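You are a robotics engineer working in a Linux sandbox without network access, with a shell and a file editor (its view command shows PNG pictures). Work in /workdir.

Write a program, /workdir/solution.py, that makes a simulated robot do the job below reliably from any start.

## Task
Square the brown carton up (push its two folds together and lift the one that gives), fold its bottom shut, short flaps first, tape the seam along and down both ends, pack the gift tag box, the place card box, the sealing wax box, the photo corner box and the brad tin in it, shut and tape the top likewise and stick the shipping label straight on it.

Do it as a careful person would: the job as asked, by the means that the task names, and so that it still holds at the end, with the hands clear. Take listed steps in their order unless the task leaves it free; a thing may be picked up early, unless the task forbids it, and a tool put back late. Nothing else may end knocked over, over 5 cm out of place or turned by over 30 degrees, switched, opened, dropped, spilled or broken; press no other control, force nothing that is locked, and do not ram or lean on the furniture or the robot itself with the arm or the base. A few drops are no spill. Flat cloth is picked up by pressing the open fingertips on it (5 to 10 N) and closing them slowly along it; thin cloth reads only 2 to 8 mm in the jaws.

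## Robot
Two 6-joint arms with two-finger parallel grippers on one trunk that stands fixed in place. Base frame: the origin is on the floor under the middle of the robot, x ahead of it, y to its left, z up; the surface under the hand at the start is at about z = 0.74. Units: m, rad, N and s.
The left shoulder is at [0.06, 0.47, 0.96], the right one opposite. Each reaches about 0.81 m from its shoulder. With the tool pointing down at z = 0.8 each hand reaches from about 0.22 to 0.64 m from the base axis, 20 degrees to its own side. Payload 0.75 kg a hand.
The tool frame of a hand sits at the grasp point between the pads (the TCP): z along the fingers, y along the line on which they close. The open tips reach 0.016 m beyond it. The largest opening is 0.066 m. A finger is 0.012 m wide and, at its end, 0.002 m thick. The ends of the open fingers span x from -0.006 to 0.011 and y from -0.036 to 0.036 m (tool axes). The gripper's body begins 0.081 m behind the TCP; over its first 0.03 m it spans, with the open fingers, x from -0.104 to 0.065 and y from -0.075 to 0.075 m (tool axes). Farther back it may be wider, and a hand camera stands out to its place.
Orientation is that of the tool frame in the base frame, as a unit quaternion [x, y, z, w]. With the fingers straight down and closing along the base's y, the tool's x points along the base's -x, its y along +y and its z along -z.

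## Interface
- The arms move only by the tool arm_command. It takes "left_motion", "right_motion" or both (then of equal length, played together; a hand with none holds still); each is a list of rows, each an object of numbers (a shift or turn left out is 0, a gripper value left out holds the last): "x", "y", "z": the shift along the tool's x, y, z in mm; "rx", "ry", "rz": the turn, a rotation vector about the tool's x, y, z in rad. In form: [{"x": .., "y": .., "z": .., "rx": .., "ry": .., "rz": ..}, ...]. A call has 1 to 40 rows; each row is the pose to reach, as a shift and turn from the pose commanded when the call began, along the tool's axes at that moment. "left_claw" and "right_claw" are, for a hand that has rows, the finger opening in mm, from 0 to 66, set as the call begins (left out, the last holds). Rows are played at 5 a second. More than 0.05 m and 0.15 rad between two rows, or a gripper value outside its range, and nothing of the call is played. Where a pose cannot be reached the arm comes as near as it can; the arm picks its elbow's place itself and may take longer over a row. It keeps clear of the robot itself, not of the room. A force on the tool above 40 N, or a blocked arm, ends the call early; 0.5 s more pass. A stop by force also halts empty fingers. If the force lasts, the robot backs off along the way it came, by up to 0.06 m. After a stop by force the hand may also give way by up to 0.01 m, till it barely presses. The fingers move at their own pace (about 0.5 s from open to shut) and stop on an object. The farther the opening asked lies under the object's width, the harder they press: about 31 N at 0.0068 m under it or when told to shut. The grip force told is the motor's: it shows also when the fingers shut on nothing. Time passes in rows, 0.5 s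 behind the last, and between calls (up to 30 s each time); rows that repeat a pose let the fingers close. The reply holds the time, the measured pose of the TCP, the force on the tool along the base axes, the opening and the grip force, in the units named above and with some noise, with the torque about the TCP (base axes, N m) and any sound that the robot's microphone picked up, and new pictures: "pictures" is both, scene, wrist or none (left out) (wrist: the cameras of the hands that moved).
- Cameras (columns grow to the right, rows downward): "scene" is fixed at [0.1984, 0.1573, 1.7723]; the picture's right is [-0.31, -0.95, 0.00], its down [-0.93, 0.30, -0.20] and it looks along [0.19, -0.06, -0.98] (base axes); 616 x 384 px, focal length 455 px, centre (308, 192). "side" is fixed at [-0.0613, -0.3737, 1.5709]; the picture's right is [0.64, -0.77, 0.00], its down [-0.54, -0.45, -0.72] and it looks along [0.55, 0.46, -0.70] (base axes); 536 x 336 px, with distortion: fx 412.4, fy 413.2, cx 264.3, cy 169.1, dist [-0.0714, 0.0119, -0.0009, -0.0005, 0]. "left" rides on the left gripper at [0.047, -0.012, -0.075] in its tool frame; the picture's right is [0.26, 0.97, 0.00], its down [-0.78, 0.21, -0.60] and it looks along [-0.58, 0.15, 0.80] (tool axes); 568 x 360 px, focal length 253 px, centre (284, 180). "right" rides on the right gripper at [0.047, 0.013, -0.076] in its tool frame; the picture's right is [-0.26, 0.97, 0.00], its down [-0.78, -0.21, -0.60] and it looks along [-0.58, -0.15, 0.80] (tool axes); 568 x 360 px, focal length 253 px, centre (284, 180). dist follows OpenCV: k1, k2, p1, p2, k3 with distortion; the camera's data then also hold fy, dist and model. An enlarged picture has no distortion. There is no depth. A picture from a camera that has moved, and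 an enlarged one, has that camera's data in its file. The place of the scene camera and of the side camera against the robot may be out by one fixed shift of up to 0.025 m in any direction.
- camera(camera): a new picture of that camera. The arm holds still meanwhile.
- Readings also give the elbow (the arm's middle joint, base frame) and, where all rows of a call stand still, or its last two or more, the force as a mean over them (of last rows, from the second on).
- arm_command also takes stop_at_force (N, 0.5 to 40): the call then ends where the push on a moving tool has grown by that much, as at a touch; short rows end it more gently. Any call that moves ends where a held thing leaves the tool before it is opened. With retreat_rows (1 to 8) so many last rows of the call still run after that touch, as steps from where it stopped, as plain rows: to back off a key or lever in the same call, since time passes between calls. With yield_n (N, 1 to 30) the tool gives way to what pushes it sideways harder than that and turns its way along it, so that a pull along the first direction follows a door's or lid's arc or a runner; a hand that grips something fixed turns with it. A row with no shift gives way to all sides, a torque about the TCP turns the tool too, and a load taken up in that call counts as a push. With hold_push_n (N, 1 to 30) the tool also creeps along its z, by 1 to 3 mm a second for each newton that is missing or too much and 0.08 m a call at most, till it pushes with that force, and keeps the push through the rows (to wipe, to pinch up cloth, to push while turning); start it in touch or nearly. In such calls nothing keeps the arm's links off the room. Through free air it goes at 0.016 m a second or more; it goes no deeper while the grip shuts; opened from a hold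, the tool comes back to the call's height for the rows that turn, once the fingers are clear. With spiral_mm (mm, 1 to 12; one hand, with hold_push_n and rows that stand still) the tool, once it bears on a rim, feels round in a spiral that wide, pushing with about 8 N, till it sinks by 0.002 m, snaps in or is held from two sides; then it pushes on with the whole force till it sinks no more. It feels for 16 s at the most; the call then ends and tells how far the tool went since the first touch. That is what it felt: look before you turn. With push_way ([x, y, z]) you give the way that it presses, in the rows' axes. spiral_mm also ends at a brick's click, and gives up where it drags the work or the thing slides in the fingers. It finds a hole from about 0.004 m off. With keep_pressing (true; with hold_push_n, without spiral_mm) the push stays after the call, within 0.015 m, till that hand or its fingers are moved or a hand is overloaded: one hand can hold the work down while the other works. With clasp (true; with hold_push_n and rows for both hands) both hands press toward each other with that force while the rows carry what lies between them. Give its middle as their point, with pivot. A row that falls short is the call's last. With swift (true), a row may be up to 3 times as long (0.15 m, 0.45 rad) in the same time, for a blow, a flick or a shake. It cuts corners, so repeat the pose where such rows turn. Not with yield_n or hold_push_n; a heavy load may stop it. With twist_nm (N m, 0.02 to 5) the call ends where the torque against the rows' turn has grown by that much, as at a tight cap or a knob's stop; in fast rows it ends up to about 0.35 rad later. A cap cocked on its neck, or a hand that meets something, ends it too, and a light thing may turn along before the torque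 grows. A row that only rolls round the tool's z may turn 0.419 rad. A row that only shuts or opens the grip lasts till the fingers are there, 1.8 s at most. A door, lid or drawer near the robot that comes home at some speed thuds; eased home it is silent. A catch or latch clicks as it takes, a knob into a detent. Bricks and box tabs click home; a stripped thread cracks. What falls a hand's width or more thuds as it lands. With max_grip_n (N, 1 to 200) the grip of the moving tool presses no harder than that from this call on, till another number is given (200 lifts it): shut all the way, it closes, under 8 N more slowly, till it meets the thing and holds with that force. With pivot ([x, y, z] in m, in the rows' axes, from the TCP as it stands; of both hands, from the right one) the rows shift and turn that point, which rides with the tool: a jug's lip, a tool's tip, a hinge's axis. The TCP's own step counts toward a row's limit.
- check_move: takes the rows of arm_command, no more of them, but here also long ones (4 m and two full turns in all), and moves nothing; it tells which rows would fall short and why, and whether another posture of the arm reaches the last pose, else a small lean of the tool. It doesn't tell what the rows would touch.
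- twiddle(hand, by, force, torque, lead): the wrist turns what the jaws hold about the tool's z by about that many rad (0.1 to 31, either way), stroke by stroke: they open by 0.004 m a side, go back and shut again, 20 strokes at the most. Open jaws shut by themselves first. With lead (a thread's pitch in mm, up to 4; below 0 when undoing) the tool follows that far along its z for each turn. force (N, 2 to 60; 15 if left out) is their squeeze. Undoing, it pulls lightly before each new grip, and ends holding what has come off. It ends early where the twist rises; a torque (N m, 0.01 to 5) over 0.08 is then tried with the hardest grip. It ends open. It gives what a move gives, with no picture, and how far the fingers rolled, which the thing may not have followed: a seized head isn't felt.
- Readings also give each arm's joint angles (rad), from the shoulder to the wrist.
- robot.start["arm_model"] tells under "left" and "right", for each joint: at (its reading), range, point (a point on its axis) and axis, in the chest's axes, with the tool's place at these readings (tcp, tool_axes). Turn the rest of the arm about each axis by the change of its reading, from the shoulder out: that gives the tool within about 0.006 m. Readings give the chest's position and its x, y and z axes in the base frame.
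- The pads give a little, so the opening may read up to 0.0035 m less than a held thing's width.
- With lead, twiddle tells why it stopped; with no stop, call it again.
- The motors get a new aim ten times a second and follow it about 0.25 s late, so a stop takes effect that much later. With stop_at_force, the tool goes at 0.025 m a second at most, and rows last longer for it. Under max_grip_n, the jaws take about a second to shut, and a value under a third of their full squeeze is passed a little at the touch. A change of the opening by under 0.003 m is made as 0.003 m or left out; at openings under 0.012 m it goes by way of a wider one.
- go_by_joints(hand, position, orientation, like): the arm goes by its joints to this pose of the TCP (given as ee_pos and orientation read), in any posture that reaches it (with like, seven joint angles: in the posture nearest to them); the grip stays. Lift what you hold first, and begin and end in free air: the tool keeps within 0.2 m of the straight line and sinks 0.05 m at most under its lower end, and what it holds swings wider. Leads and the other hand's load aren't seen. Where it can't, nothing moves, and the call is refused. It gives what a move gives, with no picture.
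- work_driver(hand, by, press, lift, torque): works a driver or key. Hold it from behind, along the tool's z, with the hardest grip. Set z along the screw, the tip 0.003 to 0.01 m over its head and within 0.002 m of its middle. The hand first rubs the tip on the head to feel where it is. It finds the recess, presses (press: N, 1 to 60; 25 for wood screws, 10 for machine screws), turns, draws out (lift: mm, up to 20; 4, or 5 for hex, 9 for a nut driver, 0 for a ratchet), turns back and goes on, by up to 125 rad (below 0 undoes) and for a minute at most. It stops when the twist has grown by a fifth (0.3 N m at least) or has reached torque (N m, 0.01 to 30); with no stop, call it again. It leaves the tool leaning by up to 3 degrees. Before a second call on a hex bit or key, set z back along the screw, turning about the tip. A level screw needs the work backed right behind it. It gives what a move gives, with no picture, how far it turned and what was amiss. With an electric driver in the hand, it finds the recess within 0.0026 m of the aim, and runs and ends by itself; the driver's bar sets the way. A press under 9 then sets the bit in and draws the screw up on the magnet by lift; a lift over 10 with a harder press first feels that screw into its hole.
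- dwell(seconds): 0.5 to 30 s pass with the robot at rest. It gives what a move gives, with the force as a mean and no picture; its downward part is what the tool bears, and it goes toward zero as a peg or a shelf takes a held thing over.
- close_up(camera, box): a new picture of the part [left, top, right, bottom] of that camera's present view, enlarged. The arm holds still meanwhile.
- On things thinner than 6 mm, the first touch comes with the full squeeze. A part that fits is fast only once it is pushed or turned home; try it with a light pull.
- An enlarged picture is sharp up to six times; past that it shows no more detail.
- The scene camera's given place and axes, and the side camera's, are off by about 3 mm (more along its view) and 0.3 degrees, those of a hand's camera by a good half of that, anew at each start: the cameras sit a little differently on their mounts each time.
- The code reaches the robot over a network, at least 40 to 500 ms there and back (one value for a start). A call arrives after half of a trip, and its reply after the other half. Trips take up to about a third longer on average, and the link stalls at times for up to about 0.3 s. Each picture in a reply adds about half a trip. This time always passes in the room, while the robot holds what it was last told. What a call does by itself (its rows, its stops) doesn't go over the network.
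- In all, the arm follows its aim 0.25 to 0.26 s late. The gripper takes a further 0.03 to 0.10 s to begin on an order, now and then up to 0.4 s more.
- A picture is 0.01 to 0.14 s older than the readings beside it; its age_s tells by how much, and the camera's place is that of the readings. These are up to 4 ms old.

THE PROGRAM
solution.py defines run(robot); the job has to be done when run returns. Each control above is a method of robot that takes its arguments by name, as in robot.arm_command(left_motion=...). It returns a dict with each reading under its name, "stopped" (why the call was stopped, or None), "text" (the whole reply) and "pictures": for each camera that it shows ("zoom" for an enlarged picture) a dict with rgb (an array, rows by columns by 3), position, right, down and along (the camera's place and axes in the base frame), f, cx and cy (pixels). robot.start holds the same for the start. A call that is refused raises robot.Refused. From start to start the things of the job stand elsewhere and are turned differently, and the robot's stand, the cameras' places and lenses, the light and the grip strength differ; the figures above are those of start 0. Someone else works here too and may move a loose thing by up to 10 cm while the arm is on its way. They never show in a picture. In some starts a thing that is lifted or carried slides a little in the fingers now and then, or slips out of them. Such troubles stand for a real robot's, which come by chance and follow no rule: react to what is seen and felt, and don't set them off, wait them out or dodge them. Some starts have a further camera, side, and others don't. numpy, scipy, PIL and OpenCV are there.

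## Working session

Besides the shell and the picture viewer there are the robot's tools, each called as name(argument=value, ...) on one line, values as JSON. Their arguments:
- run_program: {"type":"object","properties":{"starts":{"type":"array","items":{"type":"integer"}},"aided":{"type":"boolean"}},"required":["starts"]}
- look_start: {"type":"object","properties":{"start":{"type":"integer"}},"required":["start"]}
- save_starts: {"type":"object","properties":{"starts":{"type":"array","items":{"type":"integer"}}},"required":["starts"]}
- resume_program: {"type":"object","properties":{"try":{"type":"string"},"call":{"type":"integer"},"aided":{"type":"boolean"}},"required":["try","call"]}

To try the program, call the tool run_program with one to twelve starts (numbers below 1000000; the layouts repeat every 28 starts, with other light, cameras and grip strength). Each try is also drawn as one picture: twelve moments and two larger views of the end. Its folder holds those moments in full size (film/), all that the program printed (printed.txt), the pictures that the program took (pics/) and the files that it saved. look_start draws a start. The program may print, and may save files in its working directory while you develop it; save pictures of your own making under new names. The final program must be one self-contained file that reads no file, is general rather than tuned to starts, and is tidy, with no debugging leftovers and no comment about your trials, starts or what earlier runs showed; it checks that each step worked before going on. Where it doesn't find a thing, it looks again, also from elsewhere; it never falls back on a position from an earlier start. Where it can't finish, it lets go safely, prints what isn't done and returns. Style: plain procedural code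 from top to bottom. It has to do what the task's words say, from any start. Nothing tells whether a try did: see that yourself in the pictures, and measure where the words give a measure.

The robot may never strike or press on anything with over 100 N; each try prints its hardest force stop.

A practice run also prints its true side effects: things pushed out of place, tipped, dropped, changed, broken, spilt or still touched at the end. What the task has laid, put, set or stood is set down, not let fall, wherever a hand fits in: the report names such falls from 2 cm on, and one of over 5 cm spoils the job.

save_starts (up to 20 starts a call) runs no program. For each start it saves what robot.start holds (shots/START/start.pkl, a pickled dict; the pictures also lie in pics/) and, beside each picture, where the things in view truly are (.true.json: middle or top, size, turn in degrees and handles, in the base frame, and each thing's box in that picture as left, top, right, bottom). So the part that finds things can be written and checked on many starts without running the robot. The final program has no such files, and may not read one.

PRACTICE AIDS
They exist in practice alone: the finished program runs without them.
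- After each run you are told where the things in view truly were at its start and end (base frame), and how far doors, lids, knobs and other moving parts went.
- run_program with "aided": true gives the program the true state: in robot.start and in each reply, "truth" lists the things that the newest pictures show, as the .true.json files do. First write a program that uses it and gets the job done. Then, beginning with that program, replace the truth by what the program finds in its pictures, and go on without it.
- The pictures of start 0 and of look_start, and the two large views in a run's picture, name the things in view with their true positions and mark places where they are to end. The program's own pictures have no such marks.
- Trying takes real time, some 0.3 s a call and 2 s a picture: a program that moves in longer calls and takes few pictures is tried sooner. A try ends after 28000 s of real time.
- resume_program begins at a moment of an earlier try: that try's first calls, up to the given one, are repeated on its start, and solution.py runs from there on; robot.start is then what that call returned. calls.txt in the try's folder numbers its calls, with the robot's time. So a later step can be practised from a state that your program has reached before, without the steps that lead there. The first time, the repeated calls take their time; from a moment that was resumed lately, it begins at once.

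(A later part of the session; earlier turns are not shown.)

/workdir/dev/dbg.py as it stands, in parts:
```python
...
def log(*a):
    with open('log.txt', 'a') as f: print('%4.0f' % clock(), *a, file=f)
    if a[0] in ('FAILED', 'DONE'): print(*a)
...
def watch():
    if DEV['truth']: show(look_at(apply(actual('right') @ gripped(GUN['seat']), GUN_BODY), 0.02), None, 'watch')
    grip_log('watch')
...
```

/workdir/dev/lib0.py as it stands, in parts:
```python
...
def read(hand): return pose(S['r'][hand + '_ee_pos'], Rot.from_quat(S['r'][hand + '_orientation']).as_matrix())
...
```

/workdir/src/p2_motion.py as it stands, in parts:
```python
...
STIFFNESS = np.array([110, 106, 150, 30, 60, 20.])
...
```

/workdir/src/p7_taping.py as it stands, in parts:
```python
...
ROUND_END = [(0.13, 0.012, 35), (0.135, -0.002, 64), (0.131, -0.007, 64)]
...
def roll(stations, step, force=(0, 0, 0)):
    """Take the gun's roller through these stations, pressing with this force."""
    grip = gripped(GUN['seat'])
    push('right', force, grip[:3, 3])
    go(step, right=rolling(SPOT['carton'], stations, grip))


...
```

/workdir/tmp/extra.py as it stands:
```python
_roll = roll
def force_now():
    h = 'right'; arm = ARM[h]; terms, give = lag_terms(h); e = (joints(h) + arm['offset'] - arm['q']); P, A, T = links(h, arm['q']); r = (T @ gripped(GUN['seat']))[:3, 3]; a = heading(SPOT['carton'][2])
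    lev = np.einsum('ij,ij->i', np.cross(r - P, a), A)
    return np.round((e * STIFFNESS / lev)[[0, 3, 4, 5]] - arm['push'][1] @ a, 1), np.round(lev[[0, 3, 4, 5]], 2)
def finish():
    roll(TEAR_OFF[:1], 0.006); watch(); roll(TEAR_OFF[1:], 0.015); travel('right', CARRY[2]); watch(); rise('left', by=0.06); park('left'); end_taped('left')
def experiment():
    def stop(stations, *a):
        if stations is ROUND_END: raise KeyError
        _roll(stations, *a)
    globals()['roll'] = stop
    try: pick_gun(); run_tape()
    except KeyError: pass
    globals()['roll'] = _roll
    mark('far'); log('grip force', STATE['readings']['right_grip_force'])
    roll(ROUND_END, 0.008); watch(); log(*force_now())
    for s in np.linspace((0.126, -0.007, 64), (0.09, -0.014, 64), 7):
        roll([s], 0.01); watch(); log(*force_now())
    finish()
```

resume_program(try="100_start17", call=169, aided=true)

```text
start 17: the program crashed; ended at 362 s after 58 calls; force stops 0; side effects: order carton back bottom is still touched; order tape gun is still touched; order tape gun does not stay where it was left; picture: runs/105_start17/film.png
truly, at the start (base frame, m): gift tag box middle [0.566, 0.382, 0.759], turned -91.0 degrees; brown carton inside top [0.451, 0.074, 0.818], turned -121.0 degrees; place card box middle [0.569, 0.292, 0.76], turned -85.0 degrees; sealing wax box middle [0.431, 0.377, 0.757], turned -85.0 degrees; photo corner box middle [0.459, 0.288, 0.758], turned -91.0 degrees; brad tin middle [0.379, 0.285, 0.756], turned -88.0 degrees; shipping label middle [0.474, -0.436, 0.815], turned -90.0 degrees; brown carton back bottom flap middle [0.336, -0.032, 0.751], turned to 0.0 degrees (shut 90.0, open 0.0); brown carton back wall middle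 [0.41, -0.077, 0.751], turned to 178.0 degrees (shut 90.0, open 0.0); brown carton back top flap middle [0.484, -0.121, 0.751], turned to 0.0 degrees (shut 90.0, open 0.0); brown carton front bottom flap middle [0.413, 0.096, 0.742], turned to 0.0 degrees (shut 90.0, open 0.0); brown carton left bottom flap middle [0.434, 0.124, 0.748], turned to 0.0 degrees (shut 90.0, open 0.0); brown carton left wall middle [0.505, 0.082, 0.748], turned to 2.0 degrees (shut 90.0, open 0.0); brown carton front top flap middle [0.561, 0.007, 0.742], turned to 0.0 degrees (shut 90.0, open 0.0); blue tape gun middle [0.52, -0.252, 0.769], turned 15.0 degrees; order tray middle [0.482, 0.334, 0.745], turned -88.0 degrees
truly, at the end (base frame, m): brown carton middle [0.342, -0.08, 0.864], turned -47.0 degrees; gift tag box middle [0.566, 0.382, 0.759], turned -91.0 degrees; brown carton inside top [0.398, -0.027, 0.906], turned -47.0 degrees; place card box middle [0.569, 0.292, 0.76], turned -85.0 degrees; sealing wax box middle [0.431, 0.377, 0.757], turned -85.0 degrees; photo corner box middle [0.459, 0.288, 0.758], turned -91.0 degrees; brad tin middle [0.379, 0.285, 0.756], turned -88.0 degrees; shipping label middle [0.474, -0.436, 0.815], turned -90.0 degrees; brown carton back bottom flap middle [0.431, -0.006, 0.912], turned to 90.4 degrees (shut 90.0, open 0.0); blue tape gun middle [0.239, 0.14, 1.02], turned -47.0 degrees; brown carton back wall middle [0.459, 0.02, 0.864], turned to 92.6 degrees (shut 90.0, open 0.0); brown carton right bottom flap middle [0.452, -0.083, 0.905], turned to 94.5 degrees (shut 90.0, open 0.0); brown carton front bottom flap middle [0.37, -0.054, 0.912], turned to 90.4 degrees (shut 90.0, open 0.0); brown carton left bottom flap middle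 [0.349, 0.023, 0.905], turned to 94.5 degrees (shut 90.0, open 0.0); brown carton right wall middle [0.476, -0.112, 0.864], turned to 87.4 degrees (shut 90.0, open 0.0); brown carton back top flap middle [0.458, 0.019, 0.778], turned to 1.3 degrees (shut 90.0, open 0.0)
truly, parts that move: brown carton back bottom flap turns from 90 (shut) to 0 (open) degrees: 0 at the start, 0 to 90.5 on the way, 90.4 at the end; brown carton back wall turns from 90 (shut) to 0 (open) degrees: 178 at the start, 92.6 to 178 on the way, 92.6 at the end; brown carton back top flap turns from 90 (shut) to 0 (open) degrees: 0 at the start, 0 to 1.5 on the way, 1.3 at the end; brown carton front bottom flap turns from 90 (shut) to 0 (open) degrees: 0 at the start, 0 to 90.4 on the way, 90.4 at the end; brown carton left bottom flap turns from 90 (shut) to 0 (open) degrees: 0 at the start, 0 to 94.5 on the way, 94.5 at the end; brown carton left wall turns from 90 (shut) to 0 (open) degrees: 2 at the start, 2 to 87.4 on the way, 87.4 at the end; brown carton front top flap turns from 90 (shut) to 0 (open) degrees: 0 at the start, 0 to 1 on the way, 1 at the end; brown carton right wall turns from 90 (shut) to 0 (open) degrees: 87.4 at the start, 87.4 to 87.4 on the way, 87.4 at the end
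Traceback (most recent call last):
  File "solution.py", line 2010, in run
    if 'experiment' in globals(): return experiment()
                                         ~~~~~~~~~~^^
  File "solution.py", line 2040, in experiment
    roll(ROUND_END, 0.008); watch(); log(*force_now())
                                     ~~~^^^^^^^^^^^^^^
  File "solution.py", line 1932, in log
    if a[0] in ('FAILED', 'DONE'): print(*a)
       ^^^^^^^^^^^^^^^^^^^^^^^^^^
ValueError: The truth value of an array with more than one element is ambiguous. Use a.any() or a.all()
```

```bash
cd /workdir; sed -n '/MARK far/,$p' runs/105*/log.txt | cut -c1-190 | sed 's/seat [^w]*//'; ./sh 105 -12 0 4 380
```

```text
 357 MARK far call 225 real 49
 357 grip force 20.0
 362 watch w22.0 roller [131  -2   0] true [0.9 0.2 1.6 2.4] [131   0  -1]
 362 [ 0.2 21.8  0.5  0.9] [ 0.55 -0.01  0.17  0.11]
10
```

View /workdir/tmp/a.png

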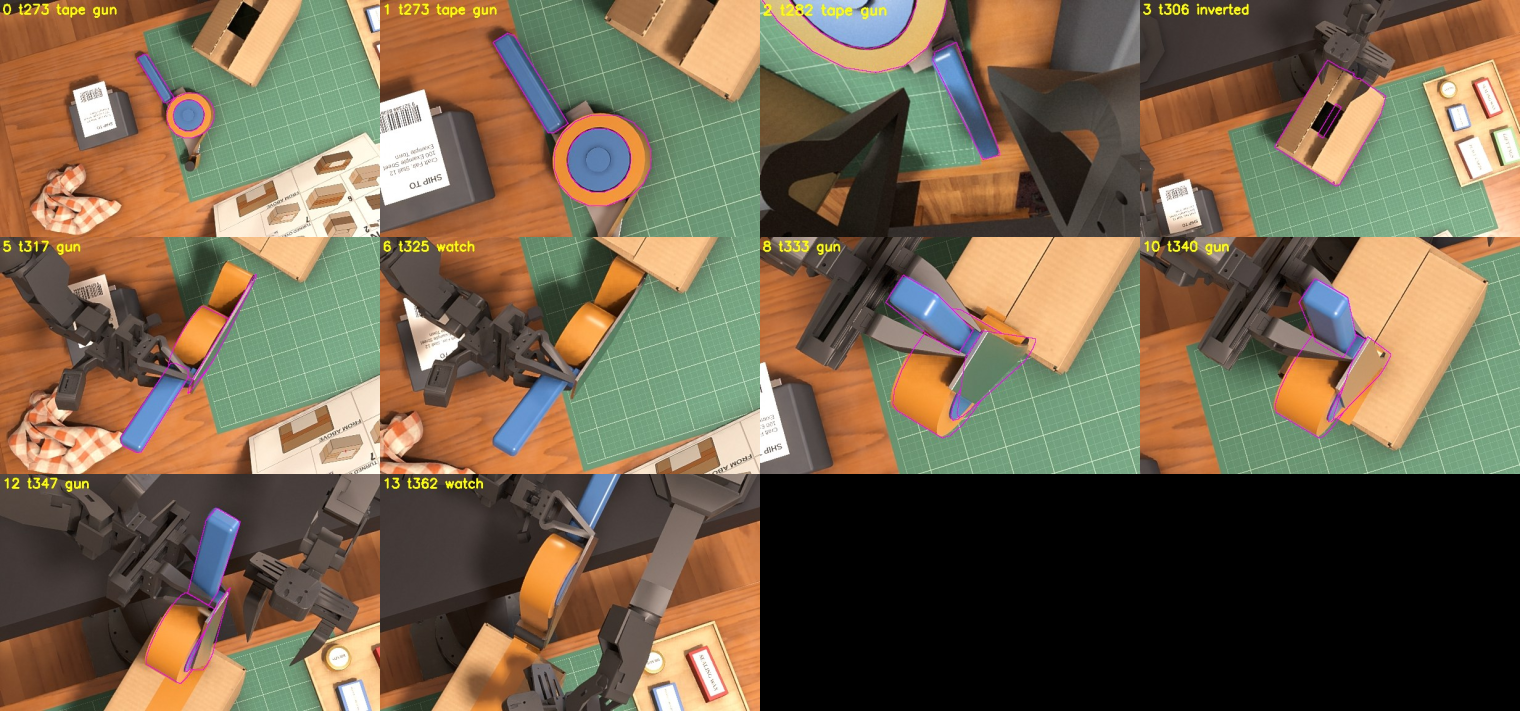

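```bash
cd /workdir; python3 - <<'E'
s=open('/workdir/tmp/extra.py').read(); s=s[:s.index('def experiment')]
s=s.replace("return np.round((e * STIFFNESS / lev)[[0, 3, 4, 5]] - arm['push'][1] @ a, 1), np.round(lev[[0, 3, 4, 5]], 2)","return 'N', np.round((e * STIFFNESS / lev)[[0, 4, 5]] - arm['push'][1] @ a, 1)")
open('/workdir/tmp/base.py','w').write(s)
E
cat tmp/base.py - > tmp/extra.py <<'E'
def experiment():
    roll(ROUND_END, 0.008); watch(); log(*force_now())
    for s in np.linspace((0.126, -0.007, 64), (0.09, -0.014, 64), 7):
        roll([s], 0.01); watch(); log(*force_now())
    finish()
E
./mk 105_start17 far
```

```text
 357 MARK far call 225 real 49
```

resume_program(try="105_start17", call=225, aided=true)

```text
start 17: the program ran to its end; ended at 392 s after 29 calls; force stops 0; side effects: order tape gun is still touched; picture: runs/106_start17/film.png
truly, at the start (base frame, m): gift tag box middle [0.566, 0.382, 0.759], turned -91.0 degrees; brown carton inside top [0.451, 0.074, 0.818], turned -121.0 degrees; place card box middle [0.569, 0.292, 0.76], turned -85.0 degrees; sealing wax box middle [0.431, 0.377, 0.757], turned -85.0 degrees; photo corner box middle [0.459, 0.288, 0.758], turned -91.0 degrees; brad tin middle [0.379, 0.285, 0.756], turned -88.0 degrees; shipping label middle [0.474, -0.436, 0.815], turned -90.0 degrees; brown carton back bottom flap middle [0.336, -0.032, 0.751], turned to 0.0 degrees (shut 90.0, open 0.0); brown carton back wall middle [0.41, -0.077, 0.751], turned to 178.0 degrees (shut 90.0, open 0.0); brown carton back top flap middle [0.484, -0.121, 0.751], turned to 0.0 degrees (shut 90.0, open 0.0); brown carton front bottom flap middle [0.413, 0.096, 0.742], turned to 0.0 degrees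 (shut 90.0, open 0.0); brown carton left bottom flap middle [0.434, 0.124, 0.748], turned to 0.0 degrees (shut 90.0, open 0.0); brown carton left wall middle [0.505, 0.082, 0.748], turned to 2.0 degrees (shut 90.0, open 0.0); brown carton front top flap middle [0.561, 0.007, 0.742], turned to 0.0 degrees (shut 90.0, open 0.0); blue tape gun middle [0.52, -0.252, 0.769], turned 15.0 degrees; order tray middle [0.482, 0.334, 0.745], turned -88.0 degrees
truly, at the end (base frame, m): brown carton middle [0.339, -0.076, 0.864], turned -47.0 degrees; gift tag box middle [0.566, 0.382, 0.759], turned -91.0 degrees; brown carton inside top [0.396, -0.024, 0.906], turned -47.0 degrees; place card box middle [0.569, 0.292, 0.76], turned -85.0 degrees; sealing wax box middle [0.431, 0.377, 0.757], turned -85.0 degrees; photo corner box middle [0.459, 0.288, 0.758], turned -91.0 degrees; brad tin middle [0.379, 0.285, 0.756], turned -88.0 degrees; shipping label middle [0.474, -0.436, 0.815], turned -90.0 degrees; blue tape gun middle [0.637, -0.348, 1.159], turned -145.0 degrees; brown carton right bottom flap middle [0.449, -0.079, 0.905], turned to 94.5 degrees (shut 90.0, open 0.0); brown carton right wall middle [0.474, -0.108, 0.864], turned to 87.4 degrees (shut 90.0, open 0.0)
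truly, parts that move: brown carton back bottom flap turns from 90 (shut) to 0 (open) degrees: 0 at the start, 0 to 90.5 on the way, 90.4 at the end; brown carton back wall turns from 90 (shut) to 0 (open) degrees: 178 at the start, 92.6 to 178 on the way, 92.6 at the end; brown carton back top flap turns from 90 (shut) to 0 (open) degrees: 0 at the start, 0 to 1.5 on the way, 1.3 at the end; brown carton front bottom flap turns from 90 (shut) to 0 (open) degrees: 0 at the start, 0 to 90.4 on the way, 90.3 at the end; brown carton left bottom flap turns from 90 (shut) to 0 (open) degrees: 0 at the start, 0 to 94.5 on the way, 94.4 at the end; brown carton left wall turns from 90 (shut) to 0 (open) degrees: 2 at the start, 2 to 87.4 on the way, 87.4 at the end; brown carton front top flap turns from 90 (shut) to 0 (open) degrees: 0 at the start, 0 to 1 on the way, 1 at the end; brown carton right wall turns from 90 (shut) to 0 (open) degrees: 87.4 at the start, 87.4 to 87.4 on the way, 87.4 at the end
```

```bash
cd /workdir; cat runs/106*/log.txt | cut -c1-190 | sed 's/seat [^w]*//'
```

```text
 357 resumed /workdir/runs/105_start17/marks/00356.9_far.pkl 356.9
 362 watch w22.0 roller [131  -2   0] true [0.9 0.2 1.6 2.4] [131   0  -1]
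 362 N [0.2 0.5 0.9]
 363 watch w22.0 roller [125   1  -8] true [1.1 1.2 2.  2.3] [126   2 -11]
 363 N [0.5 0.5 1.6]
 364 watch w22.3 roller [121   0  -9] true [0.1 2.5 2.2 2.2] [125   4 -16]
 364 N [0.8 1.1 2. ]
 364 watch w22.6 roller [118   2 -13] true [-0.7  4.   2.   2.6] [126   8 -23]
 364 N [1.9 1.4 3.3]
 365 watch w23.2 roller [114   2 -13] true [-0.3  5.8  1.8  2.4] [126   7 -27]
 365 N [2.4 1.  3.1]
 366 watch w23.9 roller [107   1 -14] true [-0.3  9.   0.9  1.9] [127   7 -35]
 366 N [2.1 1.4 3.2]
 367 watch w24.5 roller [101   1 -16] true [ 0.1 11.   0.6  2.1] [125   6 -41]
 367 N [2.  1.8 3.1]
 368 watch w25.1 roller [ 97   2 -17] true [ 0.3 12.5  0.3  2.9] [126   6 -45]
 368 N [2.8 1.5 4. ]
 370 watch w25.1 roller [136  -1 -39] true [ 0.4 12.9  0.3  2.6] [171   1 -61]
 376 heard: snap
 378 watch w21.7 roller [-360   12  109] true [ 1.1 -0.7  8.6  2.2] [-360   15  101]
 392 taped left 10 0.00
```

```bash
cd /workdir; ls runs/104*/film runs/101*/film; python3 - <<'E'
import glob,cv2,numpy as np
f=sorted(glob.glob('/workdir/runs/104*/film/*'))[-4:-2]+sorted(glob.glob('/workdir/runs/101*/film/*'))[-5:-1]
print(f)
ims=[cv2.resize(cv2.imread(x),(500,320)) for x in f]
cv2.imwrite('/workdir/tmp/a.png',np.vstack([np.hstack(ims[:3]),np.hstack(ims[3:])]))
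E
tail -8 runs/101*/moves.txt; grep "tape gun" runs/101*/log.txt
```

```text
runs/101_start17/film:
00_188s.png
01_198s.png
02_221s.png
03_234s.png
04_247s.png
05_260s.png
06_293s.png
07_309s.png
08_329s.png
09_347s.png
10_392s.png
11_398s.png

runs/104_start17/film:
00_273s.png
01_287s.png
02_302s.png
03_319s.png
04_336s.png
05_358s.png
06_358s.png
07_377s.png
08_399s.png
09_421s.png
10_444s.png
11_466s.png
['/workdir/runs/104_start17/film/08_399s.png', '/workdir/runs/104_start17/film/09_421s.png', '/workdir/runs/101_start17/film/07_309s.png', '/workdir/runs/101_start17/film/08_329s.png', '/workdir/runs/101_start17/film/09_347s.png', '/workdir/runs/101_start17/film/10_392s.png']
 361.5 231 r [ 253  161 1008] err [-17.5   7.   33.7] push [ 2. -2. -0.] F [-9. 25.  4.] w22.9
 362.9 234 r [ 244  171 1010] err [-0.6 -1.4 24.9] push [0. 0. 0.] F [ -0. -13.  -6.] w22.0
 370.9 235 r [ 427  -27 1184] err [-1.  -0.2  5. ] push [0. 0. 0.] F [ 7. 14. -1.] w22.0
 374.3 239 l [455 -20 977] err [-1.7 -1.5 -0.5] push [0. 0. 0.] F [ 1. -1. -6.] w0.0
 387.1 246 r [ 444 -278  930] err [ 1.5 -0.5  0.7] push [0. 0. 0.] F [4. 0. 0.] w22.0
 391.5 247 r [ 488 -279  742] err [-0.2  0.3  2.8] push [0. 0. 0.] F [8. 4. 4.] w22.0
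 392.7 248 r [ 488 -279  742] err [-0.5  0.1  1.4] push [0. 0. 0.] F [9. 4. 5.] w49.6
 394.7 249 r [ 488 -279  822] err [-2.3 -1.6 -5. ] push [0. 0. 0.] F [-2. -1. -6.] w49.9
 273 tape gun scene 0 [ 552 -233] 16.0 m0.94
 273 tape gun scene 1 [ 552 -233] 15.8 m0.97
 281 tape gun right 2 [ 552 -235] 14.8 m0.91
```

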